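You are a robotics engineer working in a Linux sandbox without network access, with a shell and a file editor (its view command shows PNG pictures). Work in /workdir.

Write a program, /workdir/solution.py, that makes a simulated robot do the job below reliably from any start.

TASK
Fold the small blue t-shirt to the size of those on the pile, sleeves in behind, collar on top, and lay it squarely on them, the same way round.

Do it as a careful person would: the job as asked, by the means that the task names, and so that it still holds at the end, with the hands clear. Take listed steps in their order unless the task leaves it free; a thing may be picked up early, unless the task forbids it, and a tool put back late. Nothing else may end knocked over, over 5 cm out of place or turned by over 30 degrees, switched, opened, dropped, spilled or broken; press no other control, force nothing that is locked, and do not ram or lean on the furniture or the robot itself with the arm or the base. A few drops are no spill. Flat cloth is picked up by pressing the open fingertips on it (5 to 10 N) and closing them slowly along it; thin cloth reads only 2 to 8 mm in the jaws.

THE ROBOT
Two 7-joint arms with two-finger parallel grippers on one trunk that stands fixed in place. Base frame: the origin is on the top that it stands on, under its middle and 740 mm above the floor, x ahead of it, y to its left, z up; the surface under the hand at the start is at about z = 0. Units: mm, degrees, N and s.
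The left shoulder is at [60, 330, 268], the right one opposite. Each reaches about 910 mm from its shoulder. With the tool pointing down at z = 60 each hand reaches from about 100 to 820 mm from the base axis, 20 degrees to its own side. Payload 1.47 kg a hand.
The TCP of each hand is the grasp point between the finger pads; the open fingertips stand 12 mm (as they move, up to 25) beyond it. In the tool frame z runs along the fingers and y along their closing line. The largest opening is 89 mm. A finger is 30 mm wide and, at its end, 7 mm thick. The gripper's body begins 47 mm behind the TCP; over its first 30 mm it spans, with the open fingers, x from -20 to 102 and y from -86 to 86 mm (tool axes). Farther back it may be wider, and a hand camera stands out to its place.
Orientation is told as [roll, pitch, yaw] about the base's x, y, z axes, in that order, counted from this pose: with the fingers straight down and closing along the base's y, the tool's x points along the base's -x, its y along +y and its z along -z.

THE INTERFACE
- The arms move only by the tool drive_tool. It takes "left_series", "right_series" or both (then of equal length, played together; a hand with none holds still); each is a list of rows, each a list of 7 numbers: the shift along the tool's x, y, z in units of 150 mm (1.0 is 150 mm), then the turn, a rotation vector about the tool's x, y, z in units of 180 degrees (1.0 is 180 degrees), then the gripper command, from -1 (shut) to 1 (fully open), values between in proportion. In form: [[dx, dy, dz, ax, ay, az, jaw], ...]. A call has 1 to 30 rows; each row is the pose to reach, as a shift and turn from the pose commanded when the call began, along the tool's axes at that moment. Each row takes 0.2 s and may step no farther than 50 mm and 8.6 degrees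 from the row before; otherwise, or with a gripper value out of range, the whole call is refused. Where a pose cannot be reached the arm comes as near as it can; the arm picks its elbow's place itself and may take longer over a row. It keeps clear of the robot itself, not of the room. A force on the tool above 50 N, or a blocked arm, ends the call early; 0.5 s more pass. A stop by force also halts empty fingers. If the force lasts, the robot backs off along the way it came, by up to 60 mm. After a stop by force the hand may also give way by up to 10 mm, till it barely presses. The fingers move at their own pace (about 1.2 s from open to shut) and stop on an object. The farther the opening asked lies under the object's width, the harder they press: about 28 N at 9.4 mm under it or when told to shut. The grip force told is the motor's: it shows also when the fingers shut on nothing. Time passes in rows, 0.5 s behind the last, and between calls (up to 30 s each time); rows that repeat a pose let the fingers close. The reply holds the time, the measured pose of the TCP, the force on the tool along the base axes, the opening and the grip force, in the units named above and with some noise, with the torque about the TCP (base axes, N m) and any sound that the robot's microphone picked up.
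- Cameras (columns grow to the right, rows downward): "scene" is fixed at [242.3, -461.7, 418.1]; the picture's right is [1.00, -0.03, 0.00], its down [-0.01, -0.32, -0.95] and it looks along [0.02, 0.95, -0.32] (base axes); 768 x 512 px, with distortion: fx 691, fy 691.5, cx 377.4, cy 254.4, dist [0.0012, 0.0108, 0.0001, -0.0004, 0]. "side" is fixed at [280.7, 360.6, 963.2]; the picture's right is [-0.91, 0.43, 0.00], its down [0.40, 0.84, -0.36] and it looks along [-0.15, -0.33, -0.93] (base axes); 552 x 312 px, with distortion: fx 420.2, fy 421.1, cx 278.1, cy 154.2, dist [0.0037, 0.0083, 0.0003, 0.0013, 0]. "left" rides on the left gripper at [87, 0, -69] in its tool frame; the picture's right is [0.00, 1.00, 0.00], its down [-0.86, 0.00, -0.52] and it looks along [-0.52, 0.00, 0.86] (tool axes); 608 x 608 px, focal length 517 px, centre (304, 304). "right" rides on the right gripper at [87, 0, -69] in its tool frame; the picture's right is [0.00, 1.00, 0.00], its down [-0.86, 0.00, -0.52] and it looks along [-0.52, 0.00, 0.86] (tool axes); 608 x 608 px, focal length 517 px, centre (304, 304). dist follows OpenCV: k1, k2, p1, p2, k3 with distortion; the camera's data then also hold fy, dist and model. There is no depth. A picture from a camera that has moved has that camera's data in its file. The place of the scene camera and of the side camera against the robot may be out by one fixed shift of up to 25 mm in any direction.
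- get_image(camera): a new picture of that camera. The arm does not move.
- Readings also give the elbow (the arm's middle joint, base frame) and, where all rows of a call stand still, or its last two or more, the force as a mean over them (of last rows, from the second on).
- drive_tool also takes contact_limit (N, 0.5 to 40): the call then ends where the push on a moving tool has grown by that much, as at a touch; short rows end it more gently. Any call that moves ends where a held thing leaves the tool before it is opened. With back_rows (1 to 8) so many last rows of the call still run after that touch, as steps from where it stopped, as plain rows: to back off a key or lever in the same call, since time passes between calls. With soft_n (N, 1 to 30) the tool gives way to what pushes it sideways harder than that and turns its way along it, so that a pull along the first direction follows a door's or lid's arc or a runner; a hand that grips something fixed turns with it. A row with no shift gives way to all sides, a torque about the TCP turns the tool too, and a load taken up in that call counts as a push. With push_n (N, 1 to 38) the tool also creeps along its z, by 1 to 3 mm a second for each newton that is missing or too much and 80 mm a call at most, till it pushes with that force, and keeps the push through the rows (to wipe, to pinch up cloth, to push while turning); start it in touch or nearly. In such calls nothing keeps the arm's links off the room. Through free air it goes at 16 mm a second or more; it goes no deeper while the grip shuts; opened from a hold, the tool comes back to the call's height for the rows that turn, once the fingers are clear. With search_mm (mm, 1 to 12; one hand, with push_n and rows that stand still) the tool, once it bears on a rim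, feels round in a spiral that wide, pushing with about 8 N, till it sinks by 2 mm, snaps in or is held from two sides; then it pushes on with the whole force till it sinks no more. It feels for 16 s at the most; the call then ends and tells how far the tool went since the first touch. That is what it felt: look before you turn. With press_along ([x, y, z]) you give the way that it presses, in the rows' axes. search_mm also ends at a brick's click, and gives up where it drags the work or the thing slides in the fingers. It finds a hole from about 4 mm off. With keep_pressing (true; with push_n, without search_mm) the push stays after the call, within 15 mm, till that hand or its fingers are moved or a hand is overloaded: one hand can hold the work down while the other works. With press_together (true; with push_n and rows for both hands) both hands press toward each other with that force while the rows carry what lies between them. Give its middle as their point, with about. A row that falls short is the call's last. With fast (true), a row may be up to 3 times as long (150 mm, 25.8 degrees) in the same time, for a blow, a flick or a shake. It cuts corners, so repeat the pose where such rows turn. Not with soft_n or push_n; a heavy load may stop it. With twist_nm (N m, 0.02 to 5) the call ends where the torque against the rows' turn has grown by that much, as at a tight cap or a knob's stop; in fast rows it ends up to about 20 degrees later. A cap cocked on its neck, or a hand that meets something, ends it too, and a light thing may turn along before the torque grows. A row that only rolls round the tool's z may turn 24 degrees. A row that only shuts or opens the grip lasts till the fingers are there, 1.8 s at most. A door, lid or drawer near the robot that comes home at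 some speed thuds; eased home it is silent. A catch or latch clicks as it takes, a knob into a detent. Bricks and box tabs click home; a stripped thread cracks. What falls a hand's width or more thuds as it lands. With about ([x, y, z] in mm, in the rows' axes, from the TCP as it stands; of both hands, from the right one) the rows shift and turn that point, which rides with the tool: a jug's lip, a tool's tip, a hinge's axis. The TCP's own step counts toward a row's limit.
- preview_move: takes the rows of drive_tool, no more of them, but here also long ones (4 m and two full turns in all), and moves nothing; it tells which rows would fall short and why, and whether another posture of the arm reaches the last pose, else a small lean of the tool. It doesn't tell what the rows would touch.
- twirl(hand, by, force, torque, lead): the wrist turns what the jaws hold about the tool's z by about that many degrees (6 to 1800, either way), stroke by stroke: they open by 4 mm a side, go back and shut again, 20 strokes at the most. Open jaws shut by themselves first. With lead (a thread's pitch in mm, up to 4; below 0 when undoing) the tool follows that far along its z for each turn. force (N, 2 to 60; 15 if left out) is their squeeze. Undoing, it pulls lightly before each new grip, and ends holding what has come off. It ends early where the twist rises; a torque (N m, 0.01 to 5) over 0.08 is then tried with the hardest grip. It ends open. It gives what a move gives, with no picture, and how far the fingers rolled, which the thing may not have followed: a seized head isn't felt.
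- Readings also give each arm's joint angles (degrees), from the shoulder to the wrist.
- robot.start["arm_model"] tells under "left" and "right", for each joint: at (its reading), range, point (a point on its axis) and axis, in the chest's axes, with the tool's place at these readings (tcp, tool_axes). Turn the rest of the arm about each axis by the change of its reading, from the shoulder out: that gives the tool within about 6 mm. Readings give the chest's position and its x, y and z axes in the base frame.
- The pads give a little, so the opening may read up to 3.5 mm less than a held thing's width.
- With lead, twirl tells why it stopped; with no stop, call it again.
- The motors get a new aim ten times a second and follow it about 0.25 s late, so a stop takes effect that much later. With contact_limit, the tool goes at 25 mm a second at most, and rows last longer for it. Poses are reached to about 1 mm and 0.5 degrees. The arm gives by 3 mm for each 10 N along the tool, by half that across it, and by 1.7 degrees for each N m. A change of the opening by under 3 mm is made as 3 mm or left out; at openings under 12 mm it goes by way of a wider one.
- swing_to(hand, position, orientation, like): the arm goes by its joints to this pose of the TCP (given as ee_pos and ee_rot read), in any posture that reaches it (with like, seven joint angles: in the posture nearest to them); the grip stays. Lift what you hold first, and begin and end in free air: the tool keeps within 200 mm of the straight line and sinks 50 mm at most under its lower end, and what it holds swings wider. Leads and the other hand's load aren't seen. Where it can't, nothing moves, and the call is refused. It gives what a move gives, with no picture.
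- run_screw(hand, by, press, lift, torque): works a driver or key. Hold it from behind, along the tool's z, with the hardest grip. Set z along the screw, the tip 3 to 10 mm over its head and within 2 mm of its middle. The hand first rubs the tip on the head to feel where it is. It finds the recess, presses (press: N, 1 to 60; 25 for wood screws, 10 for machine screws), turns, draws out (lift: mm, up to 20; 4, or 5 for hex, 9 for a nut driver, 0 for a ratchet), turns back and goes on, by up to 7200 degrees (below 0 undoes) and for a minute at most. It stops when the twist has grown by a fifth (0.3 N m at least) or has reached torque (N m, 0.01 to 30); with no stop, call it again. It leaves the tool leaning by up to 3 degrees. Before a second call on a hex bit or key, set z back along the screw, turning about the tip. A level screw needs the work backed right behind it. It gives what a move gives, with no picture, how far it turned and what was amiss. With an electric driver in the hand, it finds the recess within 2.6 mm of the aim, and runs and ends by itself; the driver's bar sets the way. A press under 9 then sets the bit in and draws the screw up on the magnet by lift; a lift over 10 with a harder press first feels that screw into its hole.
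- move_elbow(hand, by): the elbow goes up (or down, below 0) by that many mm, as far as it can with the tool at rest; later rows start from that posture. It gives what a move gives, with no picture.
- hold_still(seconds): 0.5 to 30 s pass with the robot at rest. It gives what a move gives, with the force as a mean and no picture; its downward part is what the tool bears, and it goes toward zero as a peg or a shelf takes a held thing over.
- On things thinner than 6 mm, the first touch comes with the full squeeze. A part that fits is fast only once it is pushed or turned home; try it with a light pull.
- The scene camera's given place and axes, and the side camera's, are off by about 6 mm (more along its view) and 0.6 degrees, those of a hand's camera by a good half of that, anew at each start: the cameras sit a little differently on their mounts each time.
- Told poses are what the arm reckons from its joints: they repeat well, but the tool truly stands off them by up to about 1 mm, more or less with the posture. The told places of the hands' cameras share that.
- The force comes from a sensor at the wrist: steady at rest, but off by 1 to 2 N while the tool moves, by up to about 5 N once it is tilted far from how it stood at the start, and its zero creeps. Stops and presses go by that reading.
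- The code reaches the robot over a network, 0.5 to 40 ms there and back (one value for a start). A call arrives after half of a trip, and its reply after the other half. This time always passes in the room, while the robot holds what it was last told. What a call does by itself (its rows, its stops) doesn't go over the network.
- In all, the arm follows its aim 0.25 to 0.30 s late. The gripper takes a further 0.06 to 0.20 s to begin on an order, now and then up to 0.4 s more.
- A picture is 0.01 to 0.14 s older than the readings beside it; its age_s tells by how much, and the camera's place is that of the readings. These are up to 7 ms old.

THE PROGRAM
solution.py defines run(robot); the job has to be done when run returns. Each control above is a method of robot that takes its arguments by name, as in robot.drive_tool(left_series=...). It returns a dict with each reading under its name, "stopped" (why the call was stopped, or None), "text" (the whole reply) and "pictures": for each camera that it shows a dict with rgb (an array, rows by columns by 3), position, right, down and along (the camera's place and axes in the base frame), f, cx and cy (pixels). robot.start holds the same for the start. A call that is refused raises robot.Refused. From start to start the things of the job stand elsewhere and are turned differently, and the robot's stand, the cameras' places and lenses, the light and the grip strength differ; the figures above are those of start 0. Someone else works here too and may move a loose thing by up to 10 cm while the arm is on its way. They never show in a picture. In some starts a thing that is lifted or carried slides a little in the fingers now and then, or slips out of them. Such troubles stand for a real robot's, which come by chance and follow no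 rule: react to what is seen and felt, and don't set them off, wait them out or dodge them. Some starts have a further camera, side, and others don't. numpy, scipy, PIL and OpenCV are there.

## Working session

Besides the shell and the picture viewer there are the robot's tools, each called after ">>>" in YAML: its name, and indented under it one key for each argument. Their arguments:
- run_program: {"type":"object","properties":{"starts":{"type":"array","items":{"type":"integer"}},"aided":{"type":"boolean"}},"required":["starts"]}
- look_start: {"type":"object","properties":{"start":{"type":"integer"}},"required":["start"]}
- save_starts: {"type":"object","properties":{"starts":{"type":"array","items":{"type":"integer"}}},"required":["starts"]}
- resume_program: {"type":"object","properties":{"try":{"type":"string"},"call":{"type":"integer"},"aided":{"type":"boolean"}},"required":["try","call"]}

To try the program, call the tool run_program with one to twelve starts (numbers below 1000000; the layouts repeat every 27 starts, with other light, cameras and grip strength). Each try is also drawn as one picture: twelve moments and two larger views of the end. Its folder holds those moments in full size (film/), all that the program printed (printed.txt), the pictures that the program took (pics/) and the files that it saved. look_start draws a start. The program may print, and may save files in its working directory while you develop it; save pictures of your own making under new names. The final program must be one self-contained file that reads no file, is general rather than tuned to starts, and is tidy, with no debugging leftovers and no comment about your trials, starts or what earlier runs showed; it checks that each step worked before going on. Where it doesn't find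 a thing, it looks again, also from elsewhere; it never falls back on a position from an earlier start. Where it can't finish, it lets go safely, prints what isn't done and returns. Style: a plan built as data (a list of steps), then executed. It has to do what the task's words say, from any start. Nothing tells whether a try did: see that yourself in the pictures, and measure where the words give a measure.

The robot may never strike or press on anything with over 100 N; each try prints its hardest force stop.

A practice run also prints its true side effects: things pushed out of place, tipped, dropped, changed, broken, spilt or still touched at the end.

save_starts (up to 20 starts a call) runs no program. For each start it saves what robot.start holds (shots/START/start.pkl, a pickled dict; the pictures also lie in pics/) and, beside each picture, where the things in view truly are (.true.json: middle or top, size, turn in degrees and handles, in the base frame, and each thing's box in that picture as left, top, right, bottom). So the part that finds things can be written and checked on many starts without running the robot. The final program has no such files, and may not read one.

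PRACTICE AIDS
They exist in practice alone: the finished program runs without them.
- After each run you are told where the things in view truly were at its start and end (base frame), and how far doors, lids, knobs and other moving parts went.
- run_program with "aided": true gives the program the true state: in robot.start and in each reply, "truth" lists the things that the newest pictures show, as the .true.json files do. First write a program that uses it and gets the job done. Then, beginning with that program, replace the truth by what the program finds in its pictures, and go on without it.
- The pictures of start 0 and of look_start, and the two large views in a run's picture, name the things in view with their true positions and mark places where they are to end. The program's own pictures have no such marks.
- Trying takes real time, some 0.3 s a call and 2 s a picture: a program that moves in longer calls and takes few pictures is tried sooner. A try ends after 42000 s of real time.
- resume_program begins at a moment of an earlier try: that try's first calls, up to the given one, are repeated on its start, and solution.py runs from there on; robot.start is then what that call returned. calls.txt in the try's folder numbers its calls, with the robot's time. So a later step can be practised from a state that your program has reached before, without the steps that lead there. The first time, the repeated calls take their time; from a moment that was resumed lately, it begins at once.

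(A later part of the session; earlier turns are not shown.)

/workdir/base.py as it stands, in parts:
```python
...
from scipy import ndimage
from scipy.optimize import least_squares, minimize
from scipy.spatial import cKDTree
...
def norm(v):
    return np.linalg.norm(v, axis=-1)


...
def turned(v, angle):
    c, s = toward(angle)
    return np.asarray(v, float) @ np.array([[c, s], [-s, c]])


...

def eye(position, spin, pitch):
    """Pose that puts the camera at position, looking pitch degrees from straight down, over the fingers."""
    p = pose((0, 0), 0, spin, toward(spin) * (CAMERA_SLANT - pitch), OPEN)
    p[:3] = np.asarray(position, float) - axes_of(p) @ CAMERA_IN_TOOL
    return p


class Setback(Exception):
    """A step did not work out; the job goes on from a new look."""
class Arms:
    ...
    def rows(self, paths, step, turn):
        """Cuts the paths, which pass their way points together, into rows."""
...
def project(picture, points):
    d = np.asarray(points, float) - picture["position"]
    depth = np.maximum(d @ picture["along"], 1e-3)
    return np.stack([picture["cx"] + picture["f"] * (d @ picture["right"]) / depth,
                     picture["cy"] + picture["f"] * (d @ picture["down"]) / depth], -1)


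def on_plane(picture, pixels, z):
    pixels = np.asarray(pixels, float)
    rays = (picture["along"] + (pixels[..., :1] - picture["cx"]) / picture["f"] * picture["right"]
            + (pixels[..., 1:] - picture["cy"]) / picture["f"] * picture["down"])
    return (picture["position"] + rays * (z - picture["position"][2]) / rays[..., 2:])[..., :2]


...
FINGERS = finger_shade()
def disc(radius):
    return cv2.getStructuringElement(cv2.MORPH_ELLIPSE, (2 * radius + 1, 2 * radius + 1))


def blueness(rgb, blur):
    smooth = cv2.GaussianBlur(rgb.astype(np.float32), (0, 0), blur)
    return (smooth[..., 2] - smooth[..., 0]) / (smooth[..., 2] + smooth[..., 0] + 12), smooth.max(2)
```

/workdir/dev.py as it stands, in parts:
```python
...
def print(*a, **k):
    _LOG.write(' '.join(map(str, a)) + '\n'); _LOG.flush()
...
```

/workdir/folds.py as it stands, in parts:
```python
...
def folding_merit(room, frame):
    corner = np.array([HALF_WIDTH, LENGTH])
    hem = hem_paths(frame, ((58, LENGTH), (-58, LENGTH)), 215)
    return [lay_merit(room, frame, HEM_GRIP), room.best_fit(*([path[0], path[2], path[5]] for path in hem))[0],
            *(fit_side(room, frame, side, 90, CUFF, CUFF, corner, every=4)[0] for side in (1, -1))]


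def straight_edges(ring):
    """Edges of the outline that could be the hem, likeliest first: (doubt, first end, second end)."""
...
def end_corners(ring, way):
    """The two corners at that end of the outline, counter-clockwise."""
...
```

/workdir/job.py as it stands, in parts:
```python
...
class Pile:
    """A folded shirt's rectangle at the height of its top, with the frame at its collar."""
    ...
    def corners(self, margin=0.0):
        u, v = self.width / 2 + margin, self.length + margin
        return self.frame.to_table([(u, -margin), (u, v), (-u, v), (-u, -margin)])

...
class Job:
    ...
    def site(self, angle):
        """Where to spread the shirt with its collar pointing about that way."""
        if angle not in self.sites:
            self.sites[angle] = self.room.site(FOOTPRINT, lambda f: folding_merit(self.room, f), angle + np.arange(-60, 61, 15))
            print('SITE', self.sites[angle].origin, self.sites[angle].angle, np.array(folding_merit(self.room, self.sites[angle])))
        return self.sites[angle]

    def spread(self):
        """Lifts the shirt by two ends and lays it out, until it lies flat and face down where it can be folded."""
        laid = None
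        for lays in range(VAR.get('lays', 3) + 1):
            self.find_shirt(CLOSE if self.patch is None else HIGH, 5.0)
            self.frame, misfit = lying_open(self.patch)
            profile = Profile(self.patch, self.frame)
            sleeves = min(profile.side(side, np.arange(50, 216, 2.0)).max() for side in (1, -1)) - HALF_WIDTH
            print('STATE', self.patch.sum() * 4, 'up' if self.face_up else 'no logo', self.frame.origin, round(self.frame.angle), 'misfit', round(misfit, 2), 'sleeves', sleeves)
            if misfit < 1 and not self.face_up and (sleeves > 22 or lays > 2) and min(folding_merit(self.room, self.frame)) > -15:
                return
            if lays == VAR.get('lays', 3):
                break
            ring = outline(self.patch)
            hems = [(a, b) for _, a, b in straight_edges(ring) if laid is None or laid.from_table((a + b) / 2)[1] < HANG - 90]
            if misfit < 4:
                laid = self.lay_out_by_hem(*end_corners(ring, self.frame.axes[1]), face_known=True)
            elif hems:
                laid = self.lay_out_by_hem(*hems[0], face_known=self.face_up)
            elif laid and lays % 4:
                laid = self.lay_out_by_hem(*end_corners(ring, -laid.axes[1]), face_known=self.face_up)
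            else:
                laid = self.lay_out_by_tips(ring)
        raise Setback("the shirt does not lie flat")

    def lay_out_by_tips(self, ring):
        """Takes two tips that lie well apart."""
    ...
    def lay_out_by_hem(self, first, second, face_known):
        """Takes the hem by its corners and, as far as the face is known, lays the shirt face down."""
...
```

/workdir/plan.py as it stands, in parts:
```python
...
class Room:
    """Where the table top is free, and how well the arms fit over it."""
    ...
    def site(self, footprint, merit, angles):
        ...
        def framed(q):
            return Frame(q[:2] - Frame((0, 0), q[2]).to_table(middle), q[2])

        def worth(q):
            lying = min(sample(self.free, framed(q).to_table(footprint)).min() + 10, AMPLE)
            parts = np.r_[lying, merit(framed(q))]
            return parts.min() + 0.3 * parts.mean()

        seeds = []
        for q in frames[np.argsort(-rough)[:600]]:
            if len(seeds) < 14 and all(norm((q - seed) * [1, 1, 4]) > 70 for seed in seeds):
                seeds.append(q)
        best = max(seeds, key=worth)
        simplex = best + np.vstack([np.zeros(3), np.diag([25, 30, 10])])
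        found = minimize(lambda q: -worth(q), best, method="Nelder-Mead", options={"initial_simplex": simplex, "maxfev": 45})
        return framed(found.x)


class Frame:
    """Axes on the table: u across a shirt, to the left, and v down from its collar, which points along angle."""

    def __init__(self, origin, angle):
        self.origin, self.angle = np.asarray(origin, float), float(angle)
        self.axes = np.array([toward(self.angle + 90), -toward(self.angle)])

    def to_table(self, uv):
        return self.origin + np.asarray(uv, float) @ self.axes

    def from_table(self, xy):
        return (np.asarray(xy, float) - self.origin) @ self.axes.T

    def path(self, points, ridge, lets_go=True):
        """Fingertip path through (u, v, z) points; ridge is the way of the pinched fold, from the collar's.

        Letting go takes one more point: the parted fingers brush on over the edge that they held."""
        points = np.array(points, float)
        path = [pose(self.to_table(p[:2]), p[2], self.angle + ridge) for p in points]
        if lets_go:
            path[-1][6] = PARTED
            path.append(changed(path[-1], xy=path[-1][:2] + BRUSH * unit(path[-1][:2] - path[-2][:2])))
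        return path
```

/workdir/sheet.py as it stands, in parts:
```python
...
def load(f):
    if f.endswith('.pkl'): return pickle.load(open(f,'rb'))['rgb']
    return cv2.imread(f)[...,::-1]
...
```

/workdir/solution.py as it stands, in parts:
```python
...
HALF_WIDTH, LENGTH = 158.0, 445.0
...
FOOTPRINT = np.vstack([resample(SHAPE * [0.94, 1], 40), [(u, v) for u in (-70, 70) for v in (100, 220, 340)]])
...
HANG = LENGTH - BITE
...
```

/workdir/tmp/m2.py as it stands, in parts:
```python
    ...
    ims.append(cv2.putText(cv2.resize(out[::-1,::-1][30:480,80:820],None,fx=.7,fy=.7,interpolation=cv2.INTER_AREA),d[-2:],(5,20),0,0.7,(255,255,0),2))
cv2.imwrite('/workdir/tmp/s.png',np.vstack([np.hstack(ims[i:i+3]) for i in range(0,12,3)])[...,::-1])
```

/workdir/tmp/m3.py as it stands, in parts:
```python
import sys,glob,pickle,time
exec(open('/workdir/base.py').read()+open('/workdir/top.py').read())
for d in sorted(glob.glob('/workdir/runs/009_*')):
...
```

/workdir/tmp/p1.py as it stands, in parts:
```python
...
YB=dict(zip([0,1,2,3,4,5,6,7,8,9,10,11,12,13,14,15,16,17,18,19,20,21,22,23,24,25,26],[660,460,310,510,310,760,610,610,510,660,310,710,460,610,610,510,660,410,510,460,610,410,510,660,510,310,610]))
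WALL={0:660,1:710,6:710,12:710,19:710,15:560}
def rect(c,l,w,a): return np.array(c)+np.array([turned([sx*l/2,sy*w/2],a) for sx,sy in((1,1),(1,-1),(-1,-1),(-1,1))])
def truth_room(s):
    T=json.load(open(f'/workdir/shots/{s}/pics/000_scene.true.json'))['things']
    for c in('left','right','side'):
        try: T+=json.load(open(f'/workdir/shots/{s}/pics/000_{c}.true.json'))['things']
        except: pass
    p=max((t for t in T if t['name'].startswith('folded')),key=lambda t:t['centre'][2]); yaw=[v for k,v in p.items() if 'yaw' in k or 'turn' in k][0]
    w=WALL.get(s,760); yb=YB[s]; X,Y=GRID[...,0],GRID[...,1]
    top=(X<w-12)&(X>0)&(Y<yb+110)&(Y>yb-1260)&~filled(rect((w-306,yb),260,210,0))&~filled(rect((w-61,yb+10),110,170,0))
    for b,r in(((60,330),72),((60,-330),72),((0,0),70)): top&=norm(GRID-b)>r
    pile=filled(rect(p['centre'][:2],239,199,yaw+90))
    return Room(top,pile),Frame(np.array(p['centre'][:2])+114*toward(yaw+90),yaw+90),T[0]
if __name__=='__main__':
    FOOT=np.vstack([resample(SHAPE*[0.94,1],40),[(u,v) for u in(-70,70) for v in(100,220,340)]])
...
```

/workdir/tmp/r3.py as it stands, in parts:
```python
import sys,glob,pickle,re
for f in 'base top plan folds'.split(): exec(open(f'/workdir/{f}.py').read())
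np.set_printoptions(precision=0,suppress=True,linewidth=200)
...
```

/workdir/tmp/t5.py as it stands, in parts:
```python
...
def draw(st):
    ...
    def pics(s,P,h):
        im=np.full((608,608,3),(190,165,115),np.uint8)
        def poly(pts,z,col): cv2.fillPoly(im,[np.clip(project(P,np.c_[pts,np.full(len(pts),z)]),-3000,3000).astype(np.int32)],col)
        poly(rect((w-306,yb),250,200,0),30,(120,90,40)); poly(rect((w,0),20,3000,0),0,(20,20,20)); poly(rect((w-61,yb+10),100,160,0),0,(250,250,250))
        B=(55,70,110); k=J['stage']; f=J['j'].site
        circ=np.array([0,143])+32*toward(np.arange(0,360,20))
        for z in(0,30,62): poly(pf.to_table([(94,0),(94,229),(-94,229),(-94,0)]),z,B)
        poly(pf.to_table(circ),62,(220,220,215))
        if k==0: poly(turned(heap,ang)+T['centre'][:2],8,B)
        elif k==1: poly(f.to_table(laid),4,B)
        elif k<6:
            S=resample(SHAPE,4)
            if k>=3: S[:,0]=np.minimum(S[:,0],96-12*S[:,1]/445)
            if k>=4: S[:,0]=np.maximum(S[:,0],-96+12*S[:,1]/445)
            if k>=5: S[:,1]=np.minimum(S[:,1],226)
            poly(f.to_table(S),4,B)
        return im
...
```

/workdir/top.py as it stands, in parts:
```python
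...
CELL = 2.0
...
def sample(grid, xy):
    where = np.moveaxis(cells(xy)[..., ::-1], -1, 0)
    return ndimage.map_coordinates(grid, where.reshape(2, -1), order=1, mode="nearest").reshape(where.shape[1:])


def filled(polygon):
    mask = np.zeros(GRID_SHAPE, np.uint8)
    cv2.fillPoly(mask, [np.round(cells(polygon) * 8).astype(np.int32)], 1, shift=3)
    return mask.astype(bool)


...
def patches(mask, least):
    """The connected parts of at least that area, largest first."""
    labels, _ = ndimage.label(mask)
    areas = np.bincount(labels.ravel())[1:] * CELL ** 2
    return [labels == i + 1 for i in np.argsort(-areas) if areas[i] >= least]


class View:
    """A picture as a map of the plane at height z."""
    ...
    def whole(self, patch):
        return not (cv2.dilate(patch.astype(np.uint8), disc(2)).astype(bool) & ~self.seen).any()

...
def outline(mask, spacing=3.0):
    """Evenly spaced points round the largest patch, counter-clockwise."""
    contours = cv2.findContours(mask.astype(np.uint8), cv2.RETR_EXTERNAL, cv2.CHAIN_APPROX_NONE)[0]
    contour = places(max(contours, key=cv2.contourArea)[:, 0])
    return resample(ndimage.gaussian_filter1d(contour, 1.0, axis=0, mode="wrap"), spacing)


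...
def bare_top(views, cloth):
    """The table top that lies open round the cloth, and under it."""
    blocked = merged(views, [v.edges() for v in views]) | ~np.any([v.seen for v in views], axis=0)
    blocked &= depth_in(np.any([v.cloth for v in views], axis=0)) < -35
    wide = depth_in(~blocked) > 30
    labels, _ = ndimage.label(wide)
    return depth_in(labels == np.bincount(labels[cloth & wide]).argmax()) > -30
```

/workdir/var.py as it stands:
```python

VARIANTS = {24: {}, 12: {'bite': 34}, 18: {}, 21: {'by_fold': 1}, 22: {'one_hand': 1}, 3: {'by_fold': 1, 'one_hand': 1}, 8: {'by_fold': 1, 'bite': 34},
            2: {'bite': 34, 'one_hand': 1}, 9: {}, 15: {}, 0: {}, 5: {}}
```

```bash
cd /workdir && python - <<'EOF'
j=open('job.py').read()
old=j[j.index("            ring = outline(self.patch)\n            hems = "):j.index('        raise Setback("the shirt does not lie flat")')]
new='''            ring, mostly_open = outline(self.patch), self.patch.sum() * CELL ** 2 > 0.8 * 2 * HALF_WIDTH * LENGTH
            hems = [(a, b) for _, a, b in straight_edges(ring) if laid is None or laid.from_table((a + b) / 2)[1] < HANG - 90]
            if misfit < 2:
                hem = end_corners(ring, self.frame.axes[1])
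            elif hem and mostly_open and lays % 3:
                hem = end_corners(ring, laid.axes[1])
            elif hems:
                hem = hems[0]
            else:
                hem = end_corners(ring, -laid.axes[1]) if laid and lays % 4 else None
            laid = self.lay_out_by_hem(*hem, face_known=self.face_up or mostly_open) if hem else self.lay_out_by_tips(ring)
'''
j=j.replace(old,new).replace("        laid = None\n        for lays","        laid = hem = None\n        for lays")
open('job.py','w').write(j)
EOF
cat > tmp/p2.py <<'EOF'
"""site planner on real survey pictures"""
import sys,glob,pickle,re,time
VAR={}
for f in 'base top plan folds job'.split(): exec(open(f'/workdir/{f}.py').read())
np.set_printoptions(precision=0,suppress=True,linewidth=200)
def room_of(d):
    fs=sorted(glob.glob(d+'/v_*.pkl')); P=[pickle.load(open(f,'rb')) for f in fs]
    views=[View(p,0) for p in P if p['position'][2]>600][:3]
    cloth=np.any([v.cloth for v in views],axis=0)&np.all([v.cloth|~v.seen for v in views],axis=0)
    top=bare_top(views,cloth)
    for p in P:
        if p['position'][2]<600:
            v=View(p,57); pl=[Pile(v,q,57) for q in patches(v.cloth,6000) if v.whole(q)]; pl=[q for q in pl if q.logo is not None and q.fullness>0.85]
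            if pl: break
    return Room(top,filled(pl[0].corners(5)),62),pl[0]
if __name__=='__main__':
  for d in sys.argv[2:]:
    try: room,pile=room_of(d)
    except Exception as e: print(d,'fail',e); continue
    out=[]
    for a in eval(sys.argv[1]):
        t=time.time(); f=room.site(FOOTPRINT,lambda f:folding_merit(room,f),a+np.arange(-60,61,15))
        out.append(f"{f.origin} {f.angle:.0f} foot {sample(room.free,f.to_table(FOOTPRINT)).min():.0f} {np.array(folding_merit(room,f))} {time.time()-t:.1f}s")
    print(d.split('start')[-1],'wall',room.wall,pile.middle,round(pile.frame.angle),' | '.join(out))
EOF
python tmp/p2.py 0,180 runs/010_start* runs/009_start*
```

```text
0 wall 686.0 [ 311. -101.] 21 [600. 198.] 0 foot 17 [ 7.  5.  7. 20.] 3.8s | [131. 263.] 166 foot 12 [0. 8. 1. 2.] 4.7s
12 wall 734.0 [ 287. -360.] 14 [607. 119.] 16 foot 49 [11. 20. 19. 25.] 2.3s | [162.  60.] 180 foot 45 [25. 22. 25. 25.] 2.2s
15 wall 588.0 [ 279. -229.] -9 [500. 101.] 9 foot 0 [-10.  -9.  18.  -9.] 4.0s | [ 58. 147.] 171 foot 11 [-5. -7.  2. 10.] 4.3s
18 wall 786.0 [ 284. -362.] 25 [627.  39.] -7 foot 43 [12. 22. 25. 25.] 2.1s | [166. 110.] 174 foot 68 [21. 22. 25. 23.] 2.2s
2 wall 790.0 [ 229. -551.] 21 [ 638. -125.] -12 foot 70 [ 8. 22. 25. 25.] 2.4s | [189. -84.] 184 foot 56 [25. 22. 25. 25.] 2.2s
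21 wall 784.0 [ 348. -351.] 24 [663. -21.] -11 foot 59 [ 8. 22. 25. 22.] 2.3s | [145.  63.] 182 foot 39 [25. 22. 25. 25.] 2.2s
22 wall 784.0 [ 363. -391.] 16 [627.  66.] 8 foot 60 [ 8. 22. 25. 25.] 2.1s | [182.  46.] 185 foot 57 [25. 22. 25. 25.] 2.0s
24 wall 786.0 [ 362. -300.] 14 [637. 113.] 11 foot 80 [ 8. 22. 25. 25.] 2.1s | [153.  93.] 184 foot 73 [25. 22. 25. 25.] 2.1s
3 wall 782.0 [ 375. -309.] -13 [603. 126.] 14 foot 59 [11. 22. 25. 25.] 2.1s | [149. 106.] 175 foot 57 [19. 20. 19. 25.] 2.2s
5 wall 788.0 [231.  11.] -25 [646. 226.] -10 foot 25 [ 4. 13. 10.  4.] 4.5s | [299. 365.] 139 foot 7 [-19.  15. -14. -19.] 4.5s
8 wall 788.0 [ 445. -290.] -22 [607. 151.] 16 foot 60 [11. 22. 25. 25.] 2.5s | [165.  92.] 176 foot 61 [25. 22. 25. 25.] 2.1s
9 wall 788.0 [ 435. -125.] -21 [680. 157.] -11 foot 15 [ 4. 19. 15. -8.] 3.9s | [138. 166.] 177 foot 11 [17. 18. 16. 12.] 3.7s
27 wall 692.0 [ 309. -106.] 22 [609. 179.] 2 foot 9 [ 8.  8. 12. 12.] 3.8s | [167. 258.] 158 foot 6 [-7. 15. -5. 12.] 4.1s
28 wall 734.0 [ 365. -288.] 19 [599. 112.] 14 foot 50 [11. 21. 18. 24.] 2.3s | [175.  97.] 168 foot 54 [16. 19. 16. 18.] 2.5s
29 wall 776.0 [ 225. -550.] 22 [ 605. -178.] -15 foot 50 [11. 22. 25. 25.] 2.0s | [180. -85.] 186 foot 41 [22. 22. 25. 25.] 2.1s
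30 wall 776.0 [ 379. -307.] -13 [628. 116.] 7 foot 69 [ 8. 22. 25. 25.] 2.0s | [155.  92.] 188 foot 64 [25. 22. 25. 24.] 2.2s
31 wall 778.0 [ 279. -517.] -14 [ 600. -178.] -15 foot 49 [11. 22. 25. 25.] 1.9s | [167. -81.] 181 foot 35 [25. 22. 25. 25.] 2.0s
32 wall 776.0 [232.  12.] -27 [641. 235.] -11 foot 31 [3. 9. 9. 9.] 4.4s | [292. 364.] 140 foot 2 [-18.  15. -18. -18.] 4.4s
33 wall 740.0 [ 332. -252.] 13 [603. 161.] 13 foot 64 [11. 22. 21. 25.] 2.4s | [138. 151.] 174 foot 54 [16. 15. 22. 14.] 3.0s
34 wall 780.0 [ 339. -206.] -18 [654. 162.] -0 foot 72 [ 8. 17. 24. 25.] 2.3s | [132. 215.] 168 foot 16 [ 6.  8. 17. 13.] 3.5s
35 wall 776.0 [ 449. -292.] -22 [609. 154.] 16 foot 60 [11. 22. 25. 25.] 2.1s | [164.  75.] 178 foot 50 [25. 22. 25. 25.] 2.1s
36 wall 778.0 [ 438. -128.] -20 [680. 157.] -11 foot 15 [ 4. 19. 15. -8.] 4.1s | [131. 174.] 175 foot 9 [13. 15. 16. 13.] 3.9s
37 wall 778.0 [ 233. -481.] 2 [ 590. -134.] -11 foot 33 [11. 22. 25. 25.] 2.2s | [178. -76.] 186 foot 42 [22. 22. 25. 25.] 2.2s
42 wall 592.0 [ 278. -229.] -8 [518.  94.] 6 foot 12 [-9. -9. 12. -9.] 4.4s | [ 86. 138.] 172 foot 18 [-4. -6. -8. 13.] 4.9s
```

```bash
cd /workdir && sed -i 's/k=J\[.stage.\]; f=J\[.j.\].site/k=J["stage"]; f=J["j"].sites.get(0)/; s/96-12\*S/90-12*S/; s/-96+12\*S/-90+12*S/; s/S\[:,1\],226/S[:,1],215/' tmp/t5.py && ./mk.sh base.py top.py plan.py folds.py job.py var.py && timeout 550 python tmp/t5.py 24 0 5 9 15 2 2>&1 | cut -c1-260 | tail -40
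```

```text
Traceback (most recent call last):
  File "/workdir/tmp/t5.py", line 40, in <module>
    F=Fake(st,draw(st)); t=time.time(); _LOG=open(f'log{st}.txt','w'); VAR.clear(); run(F); _LOG.flush()
              ~~~~^^^^
  File "/workdir/tmp/t5.py", line 20, in draw
    room,pf,T=truth_room(st); w=WALL.get(st,760); yb=YB[st]; c=np.array(T['own_corners'])[:,:2]; ang=heading(np.array(T['neck'][:2])-T['centre'][:2])-80.5
              ~~~~~~~~~~^^^^
  File "<string>", line 17, in truth_room
TypeError: Room.__init__() missing 1 required positional argument: 'pile_height'
```

```bash
cd /workdir && sed -i 's/Room(top,pile)/Room(top,pile,62)/' tmp/p1.py && timeout 550 python tmp/t5.py 24 0 5 9 15 2 2>&1 | cut -c1-260 | tail -40; grep -A12 CRASH tmp/log24.txt | tail -5
```

```text
24 cpu 4 sim 90 TIPS:21.75 LAY:7.75 HEM:21.75 LAY:7.75 FIT:25 FIT:25 FIT:22 STACK:21 ['SITE [647.7  89.5] 5.027434842249656 [ 7.8 21.8 25.  25. ]']
0 cpu 7 sim 93 TIPS:17.47 LAY:-6.95 HEM:13.94 LAY:-6.92 FIT:-6 FIT:8 FIT:-13 STACK:19 ['SITE [553.4 243.8] 17.043167654250595 [-6.3 -9.1 -5.9  6.5]']
5 cpu 7 sim 94 TIPS:8.746 LAY:6.179 HEM:18.25 LAY:6.264 FIT:13 FIT:9 FIT:6 STACK:21 ['SITE [ 635.7 -229.4] 7.532959498130243 [ 6.8  7.4 14.8 11. ]']
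9 cpu 7 sim 93 TIPS:18.25 LAY:4.0 HEM:18.25 LAY:3.159 FIT:13 FIT:-13 FIT:17 STACK:18 ['SITE [665.3 179.8] -9.441404399766522 [  4.   17.5  12.9 -12.8]']
Traceback (most recent call last):
  File "<string>", line 1071, in run
  File "<string>", line 1023, in run
  File "<string>", line 865, in spread
Setback: the shirt does not lie flat

15 cpu 11 sim 59 TIPS:11.25 LAY:-24.8 HEM:23.72 LAY:-14.3 HEM:-32.5 TIPS:-2.51 LAY:-23.5 CRASH:Traceback ['SITE [510.  132.7] 1.583621577111508 [-24.8 -23.5 -15.5 -19.6]', 'SITE [ 54.5 140.5] 172.9081242953413 [-12.3 -11.5  -4.5   1.3]']
2 cpu 4 sim 93 TIPS:21.75 LAY:11.5 HEM:21.75 LAY:11.5 FIT:24 FIT:23 FIT:25 STACK:21 ['SITE [615.9 -73.4] 8.396630833373319 [11.5 16.7 23.8 23.1]']
```

```bash
cd /workdir && python - <<'EOF'
p=open('plan.py').read()
a=p.index("        seeds = []\n"); b=p.index("class Frame")
p=p[:a]+'''        seeds = []
        for q in frames[np.argsort(-rough)[:900]]:
            if len(seeds) < 30 and all(norm((q - seed) * [1, 1, 4]) > 55 for seed in seeds):
                seeds.append(q)
        ranked = [(worth(q), q) for q in seeds]
        scatter = np.random.default_rng(0)
        for size in np.geomspace(22, 5, 170):
            ranked.sort(key=lambda entry: -entry[0])
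            if ranked[0][0] > 13 and size < 16:
                break
            q = ranked[scatter.integers(1 + size // 4)][1] + size * scatter.normal(size=3) * [1, 1, 0.3]
            ranked.append((worth(q), q))
        return framed(max(ranked, key=lambda entry: entry[0])[1])


'''+p[b:]
open('plan.py','w').write(p)
b=open('base.py').read().replace("from scipy.optimize import least_squares, minimize","from scipy.optimize import least_squares"); open('base.py','w').write(b)
EOF
python tmp/p2.py 0, runs/010_start{0,15,5,9,24} runs/009_start{27,32,36,42}; sed -i 's/WALL={0:660,1:710,6:710,12:710,19:710,15:560}/WALL={0:686,1:734,6:734,12:734,19:734,15:588}/; s/WALL.get(s,760)/WALL.get(s,782)/' tmp/p1.py; sed -i 's/WALL.get(st,760)/WALL.get(st,782)/' tmp/t5.py;  ./mk.sh base.py top.py plan.py folds.py job.py var.py && timeout 550 python tmp/t5.py 0 9 15 2>&1 | cut -c1-260 | tail -40
```

```text
0 wall 686.0 [ 311. -101.] 21 [600. 184.] 0 foot 11 [ 6.  8.  7. 14.] 14.3s
15 wall 588.0 [ 279. -229.] -9 [535. 112.] -0 foot 11 [-10. -12.  -5. -12.] 17.3s
5 wall 788.0 [231.  11.] -25 [641. 232.] -11 foot 31 [3. 9. 9. 9.] 15.4s
9 wall 788.0 [ 435. -125.] -21 [560. 255.] 19 foot 10 [-1. 13.  1.  2.] 13.4s
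24 wall 786.0 [ 362. -300.] 14 [596. 153.] 15 foot 58 [11. 19. 25. 25.] 2.8s
27 wall 692.0 [ 309. -106.] 22 [604. 193.] 1 foot 19 [ 8.  8.  8. 13.] 12.8s
32 wall 776.0 [232.  12.] -27 [652. 224.] -10 foot 20 [ 1. 13. 10.  1.] 16.6s
36 wall 778.0 [ 438. -128.] -20 [624. 244.] -8 foot 36 [5. 9. 5. 5.] 16.6s
42 wall 592.0 [ 278. -229.] -8 [502. 104.] 9 foot 1 [-9. -8. 18. -8.] 15.6s
0 cpu 17 sim 90 TIPS:17.47 LAY:4.0 HEM:11.49 LAY:4.0 FIT:12 FIT:15 FIT:9 STACK:21 ['SITE [610.6 180.6] 0.18511372241380397 [ 4.   7.7 12.1 13.4]']
9 cpu 18 sim 93 TIPS:18.25 LAY:5.061 HEM:18.25 LAY:5.230 FIT:9 FIT:2 FIT:11 STACK:12 ['SITE [626.6 243.8] -7.806116318576795 [ 5.  12.  10.4  5.3]']
15 cpu 31 sim 94 TIPS:11.25 LAY:-11.4 HEM:21.15 LAY:-4.43 FIT:12 FIT:-13 FIT:-14 STACK:21 ['SITE [510.6  99. ] 5.38814287220613 [-11.  -12.   15.8 -13.3]', 'SITE [ 73.3 162.3] 171.77692045419042 [-4.3 -3.3 -2.9  1.2]']
```

>>> run_program:
  starts: [24,12,18,21,22,3,8,2,9,15,0,5]
  aided: true

```text
start 24: the program ran to its end; ended at 76 s after 40 calls; force stops 0; side effects: none; picture: runs/011_start24/film.png
truly, at the start (base frame, mm): small blue t-shirt middle [325.0, 50.0, 26.0], its own corners (two of the hem, then the upper outer ends) [[342.0, 40.0, 1.0], [318.0, 103.0, 1.0], [303.0, 142.0, 5.0], [378.0, -34.0, 1.0]], the middle of its top edge [344.0, 163.0, 1.0], 24% lying open; folded blue t-shirt middle [363.0, -308.0, 52.0], turned -77.0 degrees; folded blue t-shirt middle [368.0, -299.0, 31.0], turned -76.0 degrees; folded blue t-shirt middle [364.0, -305.0, 10.0], turned -79.0 degrees; clothes basket middle [454.0, 510.0, 25.0], turned -90.0 degrees; washing powder box middle [699.0, 520.0, 65.0], turned -85.0 degrees
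truly, at the end (base frame, mm): small blue t-shirt middle [322.0, 82.0, 8.0], its own corners (two of the hem, then the upper outer ends) [[549.0, -49.0, 3.0], [485.0, 261.0, 7.0], [137.0, 193.0, 6.0], [214.0, -123.0, 11.0]], the middle of its top edge [294.0, 108.0, 15.0], 69% lying open
ion.py", line 1076, in run
    _run(Spy(robot))
    ~~~~^^^^^^^^^^^^
  File "solution.py", line 1028, in run
    step(job, *arguments)
    ~~~~^^^^^^^^^^^^^^^^^
  File "solution.py", line 870, in spread
    raise Setback("the shirt does not lie flat")
<run_path>.Setback: the shirt does not lie flat

start 12: the program ran to its end; ended at 130 s after 63 calls; force stops 0; side effects: none; picture: runs/011_start12/film.png
truly, at the start (base frame, mm): small blue t-shirt middle [313.0, -3.0, 26.0], its own corners (two of the hem, then the upper outer ends) [[331.0, -7.0, 1.0], [289.0, 45.0, 1.0], [262.0, 77.0, 5.0], [389.0, -65.0, 1.0]], the middle of its top edge [295.0, 111.0, 1.0], 24% lying open; folded blue t-shirt middle [290.0, -360.0, 52.0], turned -77.0 degrees; folded blue t-shirt middle [296.0, -350.0, 31.0], turned -76.0 degrees; folded blue t-shirt middle [292.0, -356.0, 10.0], turned -79.0 degrees; clothes basket middle [404.0, 460.0, 25.0], turned -90.0 degrees
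truly, at the end (base frame, mm): small blue t-shirt middle [265.0, -263.0, 49.0], its own corners (two of the hem, then the upper outer ends) [[227.0, -355.0, 104.0], [243.0, -340.0, 91.0], [292.0, -244.0, 16.0], [248.0, -227.0, 21.0]], the middle of its top edge [293.0, -127.0, 2.0], 29% lying open; folded blue t-shirt middle [290.0, -360.0, 52.0], turned -77.0 degrees; folded blue t-shirt middle [296.0, -350.0, 31.0], turned -76.0 degrees; folded blue t-shirt middle [292.0, -356.0, 10.0], turned -79.0 degrees

start 18: the program ran to its end; ended at 123 s after 63 calls; force stops 0; side effects: none; picture: runs/011_start18/film.png
truly, at the start (base frame, mm): small blue t-shirt middle [321.0, 2.0, 26.0], its own corners (two of the hem, then the upper outer ends) [[340.0, 3.0, 1.0], [286.0, 42.0, 1.0], [251.0, 66.0, 5.0], [411.0, -38.0, 1.0]], the middle of its top edge [274.0, 107.0, 1.0], 24% lying open; folded blue t-shirt middle [290.0, -366.0, 52.0], turned -65.0 degrees; folded blue t-shirt middle [292.0, -364.0, 31.0], turned -64.0 degrees; folded blue t-shirt middle [290.0, -371.0, 10.0], turned -66.0 degrees; clothes basket middle [454.0, 510.0, 25.0], turned -90.0 degrees
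truly, at the end (base frame, mm): small blue t-shirt middle [271.0, -294.0, 55.0], its own corners (two of the hem, then the upper outer ends) [[343.0, -335.0, 78.0], [294.0, -441.0, 74.0], [288.0, -235.0, 9.0], [252.0, -231.0, 31.0]], the middle of its top edge [274.0, -151.0, 2.0], 29% lying open; folded blue t-shirt middle [290.0, -366.0, 52.0], turned -65.0 degrees; folded blue t-shirt middle [292.0, -364.0, 31.0], turned -64.0 degrees; folded blue t-shirt middle [290.0, -371.0, 10.0], turned -66.0 degrees

start 21: the program ran to its end; ended at 127 s after 63 calls; force stops 0; side effects: none; picture: runs/011_start21/film.png
truly, at the start (base frame, mm): small blue t-shirt middle [300.0, -40.0, 26.0], its own corners (two of the hem, then the upper outer ends) [[318.0, -45.0, 1.0], [278.0, 9.0, 1.0], [253.0, 42.0, 5.0], [373.0, -106.0, 1.0]], the middle of its top edge [288.0, 74.0, 1.0], 24% lying open; folded blue t-shirt middle [349.0, -353.0, 52.0], turned -67.0 degrees; folded blue t-shirt middle [352.0, -350.0, 31.0], turned -66.0 degrees; folded blue t-shirt middle [350.0, -356.0, 10.0], turned -68.0 degrees; clothes basket middle [454.0, 410.0, 25.0], turned -90.0 degrees
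truly, at the end (base frame, mm): small blue t-shirt middle [366.0, -337.0, 82.0], its own corners (two of the hem, then the upper outer ends) [[389.0, -297.0, 64.0], [387.0, -373.0, 67.0], [425.0, -293.0, 66.0], [419.0, -337.0, 70.0]], the middle of its top edge [474.0, -324.0, 44.0], 25% lying open; folded blue t-shirt middle [349.0, -353.0, 52.0], turned -67.0 degrees; folded blue t-shirt middle [352.0, -350.0, 31.0], turned -66.0 degrees; folded blue t-shirt middle [350.0, -356.0, 10.0], turned -68.0 degrees

start 22: the program ran to its end; ended at 127 s after 63 calls; force stops 0; side effects: none; picture: runs/011_start22/film.png
truly, at the start (base frame, mm): small blue t-shirt middle [327.0, 69.0, 26.0], its own corners (two of the hem, then the upper outer ends) [[344.0, 62.0, 1.0], [309.0, 120.0, 1.0], [287.0, 155.0, 5.0], [394.0, -3.0, 1.0]], the middle of its top edge [324.0, 184.0, 1.0], 24% lying open; folded blue t-shirt middle [367.0, -391.0, 52.0], turned -75.0 degrees; folded blue t-shirt middle [372.0, -383.0, 31.0], turned -73.0 degrees; clothes basket middle [454.0, 510.0, 25.0], turned -90.0 degrees; folded blue t-shirt middle [368.0, -388.0, 10.0], turned -76.0 degrees
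truly, at the end (base frame, mm): small blue t-shirt middle [301.0, -314.0, 49.0], its own corners (two of the hem, then the upper outer ends) [[411.0, -378.0, 70.0], [426.0, -385.0, 73.0], [286.0, -254.0, 13.0], [262.0, -254.0, 30.0]], the middle of its top edge [273.0, -164.0, 2.0], 30% lying open; folded blue t-shirt middle [367.0, -391.0, 52.0], turned -75.0 degrees; folded blue t-shirt middle [372.0, -383.0, 31.0], turned -73.0 degrees; folded blue t-shirt middle [368.0, -388.0, 10.0], turned -76.0 degrees

start 3: the program ran to its end; ended at 153 s after 71 calls; force stops 0; side effects: none; picture: runs/011_start3/film.png
truly, at the start (base frame, mm): small blue t-shirt middle [343.0, 5.0, 26.0], its own corners (two of the hem, then the upper outer ends) [[358.0, -7.0, 1.0], [342.0, 58.0, 1.0], [331.0, 99.0, 5.0], [386.0, -84.0, 1.0]], the middle of its top edge [375.0, 115.0, 1.0], 24% lying open; folded blue t-shirt middle [378.0, -311.0, 52.0], turned -103.0 degrees; folded blue t-shirt middle [384.0, -314.0, 31.0], turned -102.0 degrees; folded blue t-shirt middle [377.0, -317.0, 10.0], turned -105.0 degrees; clothes basket middle [454.0, 510.0, 25.0], turned -90.0 degrees
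truly, at the end (base frame, mm): small blue t-shirt middle [395.0, -319.0, 72.0], its own corners (two of the hem, then the upper outer ends) [[462.0, -305.0, 69.0], [322.0, -417.0, 70.0], [457.0, -288.0, 70.0], [486.0, -239.0, 6.0]], the middle of its top edge [503.0, -325.0, 23.0], 31% lying open; folded blue t-shirt middle [378.0, -311.0, 52.0], turned -103.0 degrees; folded blue t-shirt middle [384.0, -314.0, 31.0], turned -102.0 degrees; folded blue t-shirt middle [377.0, -317.0, 10.0], turned -105.0 degrees

start 8: the program ran to its end; ended at 130 s after 62 calls; force stops 0; side effects: none; picture: runs/011_start8/film.png
truly, at the start (base frame, mm): small blue t-shirt middle [296.0, 68.0, 26.0], its own corners (two of the hem, then the upper outer ends) [[313.0, 60.0, 1.0], [284.0, 120.0, 1.0], [266.0, 158.0, 5.0], [355.0, -11.0, 1.0]], the middle of its top edge [306.0, 183.0, 1.0], 23% lying open; folded blue t-shirt middle [448.0, -291.0, 52.0], turned -113.0 degrees; folded blue t-shirt middle [454.0, -287.0, 31.0], turned -112.0 degrees; folded blue t-shirt middle [446.0, -289.0, 10.0], turned -115.0 degrees; clothes basket middle [454.0, 510.0, 25.0], turned -90.0 degrees
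truly, at the end (base frame, mm): small blue t-shirt middle [457.0, -296.0, 84.0], its own corners (two of the hem, then the upper outer ends) [[581.0, -268.0, 52.0], [499.0, -334.0, 69.0], [493.0, -316.0, 83.0], [482.0, -340.0, 88.0]], the middle of its top edge [523.0, -318.0, 64.0], 25% lying open; folded blue t-shirt middle [448.0, -291.0, 52.0], turned -113.0 degrees; folded blue t-shirt middle [454.0, -287.0, 31.0], turned -112.0 degrees; folded blue t-shirt middle [446.0, -289.0, 10.0], turned -115.0 degrees

start 2: the program ran to its end; ended at 114 s after 57 calls; force stops 0; side effects: wear tee is still touched; picture: runs/011_start2/film.png
truly, at the start (base frame, mm): small blue t-shirt middle [351.0, -131.0, 26.0], its own corners (two of the hem, then the upper outer ends) [[367.0, -141.0, 1.0], [345.0, -78.0, 1.0], [330.0, -39.0, 5.0], [402.0, -215.0, 1.0]], the middle of its top edge [372.0, -18.0, 1.0], 23% lying open; folded blue t-shirt middle [228.0, -549.0, 52.0], turned -69.0 degrees; folded blue t-shirt middle [231.0, -545.0, 31.0], turned -68.0 degrees; folded blue t-shirt middle [229.0, -551.0, 10.0], turned -71.0 degrees
truly, at the end (base frame, mm): small blue t-shirt middle [455.0, -122.0, 15.0], its own corners (two of the hem, then the upper outer ends) [[564.0, -166.0, 1.0], [509.0, -122.0, 10.0], [463.0, -126.0, 10.0], [475.0, -96.0, 16.0]], the middle of its top edge [579.0, -141.0, 1.0], 27% lying open
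~~~~^^^^^^^^^^^^^^^^^^^^^^^^^^^^^^^^^^^^^^^^^^^^^^^^^^^
  File "solution.py", line 730, in pinch
    self.check_hold(goals)
    ~~~~~~~~~~~~~~~^^^^^^^
  File "solution.py", line 735, in check_hold
    raise Setback(f"the {hand} hand holds no cloth")
<run_path>.Setback: the right hand holds no cloth

start 9: the program ran to its end; ended at 134 s after 55 calls; force stops 0; side effects: none; picture: runs/011_start9/film.png
truly, at the start (base frame, mm): small blue t-shirt middle [403.0, 135.0, 26.0], its own corners (two of the hem, then the upper outer ends) [[420.0, 127.0, 1.0], [388.0, 186.0, 1.0], [367.0, 223.0, 5.0], [466.0, 59.0, 1.0]], the middle of its top edge [406.0, 250.0, 1.0], 24% lying open; folded blue t-shirt middle [435.0, -130.0, 52.0], turned -111.0 degrees; folded blue t-shirt middle [440.0, -128.0, 31.0], turned -110.0 degrees; folded blue t-shirt middle [432.0, -130.0, 10.0], turned -112.0 degrees; clothes basket middle [454.0, 660.0, 25.0], turned -90.0 degrees
truly, at the end (base frame, mm): small blue t-shirt middle [495.0, 203.0, 14.0], its own corners (two of the hem, then the upper outer ends) [[577.0, 198.0, 5.0], [592.0, 250.0, 9.0], [514.0, 181.0, 15.0], [501.0, 251.0, 16.0]], the middle of its top edge [618.0, 210.0, 4.0], 26% lying open; folded blue t-shirt middle [440.0, -129.0, 31.0], turned -110.0 degrees; folded blue t-shirt middle [433.0, -132.0, 52.0], turned -111.0 degrees; folded blue t-shirt middle [432.0, -130.0, 10.0], turned -112.0 degrees
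~~~~^^^^^^^^^^^^^^^^^^^^^^^^^^^^^^^^^^^^^^^^^^^^^^^^^^^
  File "solution.py", line 730, in pinch
    self.check_hold(goals)
    ~~~~~~~~~~~~~~~^^^^^^^
  File "solution.py", line 735, in check_hold
    raise Setback(f"the {hand} hand holds no cloth")
<run_path>.Setback: the right hand holds no cloth

start 15: the program ran to its end; ended at 101 s after 38 calls; force stops 0; side effects: none; picture: runs/011_start15/film.png
truly, at the start (base frame, mm): small blue t-shirt middle [162.0, 74.0, 26.0], its own corners (two of the hem, then the upper outer ends) [[179.0, 65.0, 1.0], [153.0, 127.0, 1.0], [136.0, 165.0, 5.0], [218.0, -7.0, 1.0]], the middle of its top edge [177.0, 188.0, 1.0], 24% lying open; folded blue t-shirt middle [280.0, -231.0, 52.0], turned -99.0 degrees; folded blue t-shirt middle [285.0, -233.0, 31.0], turned -98.0 degrees; folded blue t-shirt middle [279.0, -240.0, 10.0], turned -101.0 degrees; washing powder box middle [499.0, 520.0, 65.0], turned -85.0 degrees
truly, at the end (base frame, mm): small blue t-shirt middle [297.0, 69.0, 8.0], its own corners (two of the hem, then the upper outer ends) [[91.0, -67.0, 18.0], [76.0, 190.0, 20.0], [395.0, 195.0, 29.0], [432.0, -123.0, 12.0]], the middle of its top edge [492.0, 107.0, 2.0], 72% lying open; folded blue t-shirt middle [280.0, -231.0, 52.0], turned -99.0 degrees
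ion.py", line 1076, in run
    _run(Spy(robot))
    ~~~~^^^^^^^^^^^^
  File "solution.py", line 1028, in run
    step(job, *arguments)
    ~~~~^^^^^^^^^^^^^^^^^
  File "solution.py", line 870, in spread
    raise Setback("the shirt does not lie flat")
<run_path>.Setback: the shirt does not lie flat

start 0: the program ran to its end; ended at 89 s after 32 calls; force stops 0; side effects: none; picture: runs/011_start0/film.png
truly, at the start (base frame, mm): small blue t-shirt middle [292.0, 147.0, 26.0], its own corners (two of the hem, then the upper outer ends) [[309.0, 139.0, 1.0], [279.0, 199.0, 1.0], [260.0, 237.0, 5.0], [353.0, 70.0, 1.0]], the middle of its top edge [299.0, 262.0, 1.0], 24% lying open; folded blue t-shirt middle [315.0, -107.0, 52.0], turned -70.0 degrees; clothes basket middle [354.0, 660.0, 25.0], turned -90.0 degrees; folded blue t-shirt middle [318.0, -103.0, 31.0], turned -68.0 degrees; folded blue t-shirt middle [316.0, -109.0, 10.0], turned -71.0 degrees; washing powder box middle [599.0, 670.0, 65.0], turned -85.0 degrees
truly, at the end (base frame, mm): small blue t-shirt middle [366.0, 216.0, 6.0], its own corners (two of the hem, then the upper outer ends) [[146.0, 62.0, 15.0], [147.0, 347.0, 14.0], [477.0, 445.0, 3.0], [436.0, 34.0, 1.0]], the middle of its top edge [570.0, 215.0, 2.0], 90% lying open; clothes basket middle [354.0, 660.0, 25.0], turned -90.0 degrees; washing powder box middle [599.0, 670.0, 65.0], turned -85.0 degrees
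^^^^^^^^^^^^^^^^^^^^^^^^^^^^^^^^^^^^^^^^^^^^^^^^^^^^^^^^
  File "solution.py", line 730, in pinch
    self.check_hold(goals)
    ~~~~~~~~~~~~~~~^^^^^^^
  File "solution.py", line 735, in check_hold
    raise Setback(f"the {hand} hand holds no cloth")
<run_path>.Setback: the left hand holds no cloth

start 5: the program ran to its end; ended at 137 s after 55 calls; force stops 0; side effects: wear tee is still touched; picture: runs/011_start5/film.png
truly, at the start (base frame, mm): small blue t-shirt middle [401.0, 285.0, 26.0], its own corners (two of the hem, then the upper outer ends) [[419.0, 282.0, 1.0], [373.0, 331.0, 1.0], [344.0, 361.0, 5.0], [481.0, 228.0, 1.0]], the middle of its top edge [374.0, 397.0, 1.0], 24% lying open; folded blue t-shirt middle [231.0, 9.0, 52.0], turned -117.0 degrees; folded blue t-shirt middle [236.0, 15.0, 31.0], turned -116.0 degrees; clothes basket middle [454.0, 760.0, 25.0], turned -90.0 degrees; folded blue t-shirt middle [228.0, 12.0, 10.0], turned -118.0 degrees
truly, at the end (base frame, mm): small blue t-shirt middle [485.0, 291.0, 18.0], its own corners (two of the hem, then the upper outer ends) [[576.0, 248.0, 22.0], [557.0, 334.0, 33.0], [481.0, 283.0, 13.0], [489.0, 199.0, 1.0]], the middle of its top edge [620.0, 289.0, 2.0], 24% lying open
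~~~~~^^^^^^^^^^^^^^^^^^^^^^^^^^^^^^^^^^^^^^^^^^^^^^^^^^^
  File "solution.py", line 730, in pinch
    self.check_hold(goals)
    ~~~~~~~~~~~~~~~^^^^^^^
  File "solution.py", line 735, in check_hold
    raise Setback(f"the {hand} hand holds no cloth")
<run_path>.Setback: the left hand holds no cloth
```

```bash
cd /workdir && cat > stg.py <<'EOF'
"""stg.py RUN first last scale starts...: the shirt after each step in its own metric crop (rows = starts)"""
import sys,glob,pickle
exec(open('/workdir/base.py').read())
def crop(P,c,half,s,z=6,ang=0):
    v,u=np.indices((int(2*half[0]*s),int(2*half[1]*s)))
    xy=c+turned(np.dstack([half[0]-v/s,half[1]-u/s]),ang)
    im=cv2.remap(P['rgb'],project(P,np.dstack([xy,u*0+z])).astype(np.float32),None,cv2.INTER_CUBIC)
    im=(255*np.clip(im/255.*1.3,0,1)**0.85).astype(np.uint8)
    for t in P.get('truth') or []:
        if t['name'].startswith('small'):
            for p,l in zip(t['own_corners']+[t['neck']],'hHsSN'):
                d=turned(np.array(p[:2])-c,-ang); q=(int((half[1]-d[1])*s),int((half[0]-d[0])*s)); cv2.circle(im,q,2,(255,255,0),-1); cv2.putText(im,l,(q[0]+3,q[1]),0,0.4,(255,255,0),1)
    return im
def centre(P):
    b,br=blueness(P['rgb'],1); m=((b>0.1)&~FINGERS&(br>25)).astype(np.uint8); l,n=ndimage.label(cv2.morphologyEx(m,cv2.MORPH_OPEN,disc(3)))
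    i=min(range(1,n+1),key=lambda i:norm(np.array(ndimage.center_of_mass(l==i))-304)+(1e3 if (l==i).sum()<4000 else 0)); pts=on_plane(P,np.argwhere(l==i)[:,::-1],5); return (pts.min(0)+pts.max(0))/2
if __name__=='__main__':
    run,a,b,s=sys.argv[1],int(sys.argv[2]),int(sys.argv[3]),float(sys.argv[4]); rows=[]
    for st in sys.argv[5:]:
        fs=sorted(glob.glob(f'/workdir/runs/{run}_start{st}/v_*find_shirt*'))[a:b]; ims=[]
        for f in fs:
            P=pickle.load(open(f,'rb')); im=crop(P,centre(P),(255,255),s); cv2.putText(im,f"{st} #{f.split('/')[-1][2:5]}",(4,14),0,0.5,(255,0,0),1); ims.append(im)
        ims+=[np.zeros((int(510*s),int(510*s),3),np.uint8)]*(b-a-len(ims)); rows.append(np.hstack(ims))
    cv2.imwrite('/workdir/tmp/s.png',np.vstack(rows)[...,::-1])
EOF
rm -f tmp/s.png; python stg.py 011 1 6 0.72 12 18 21 22 8
```

```text
(no output)
```

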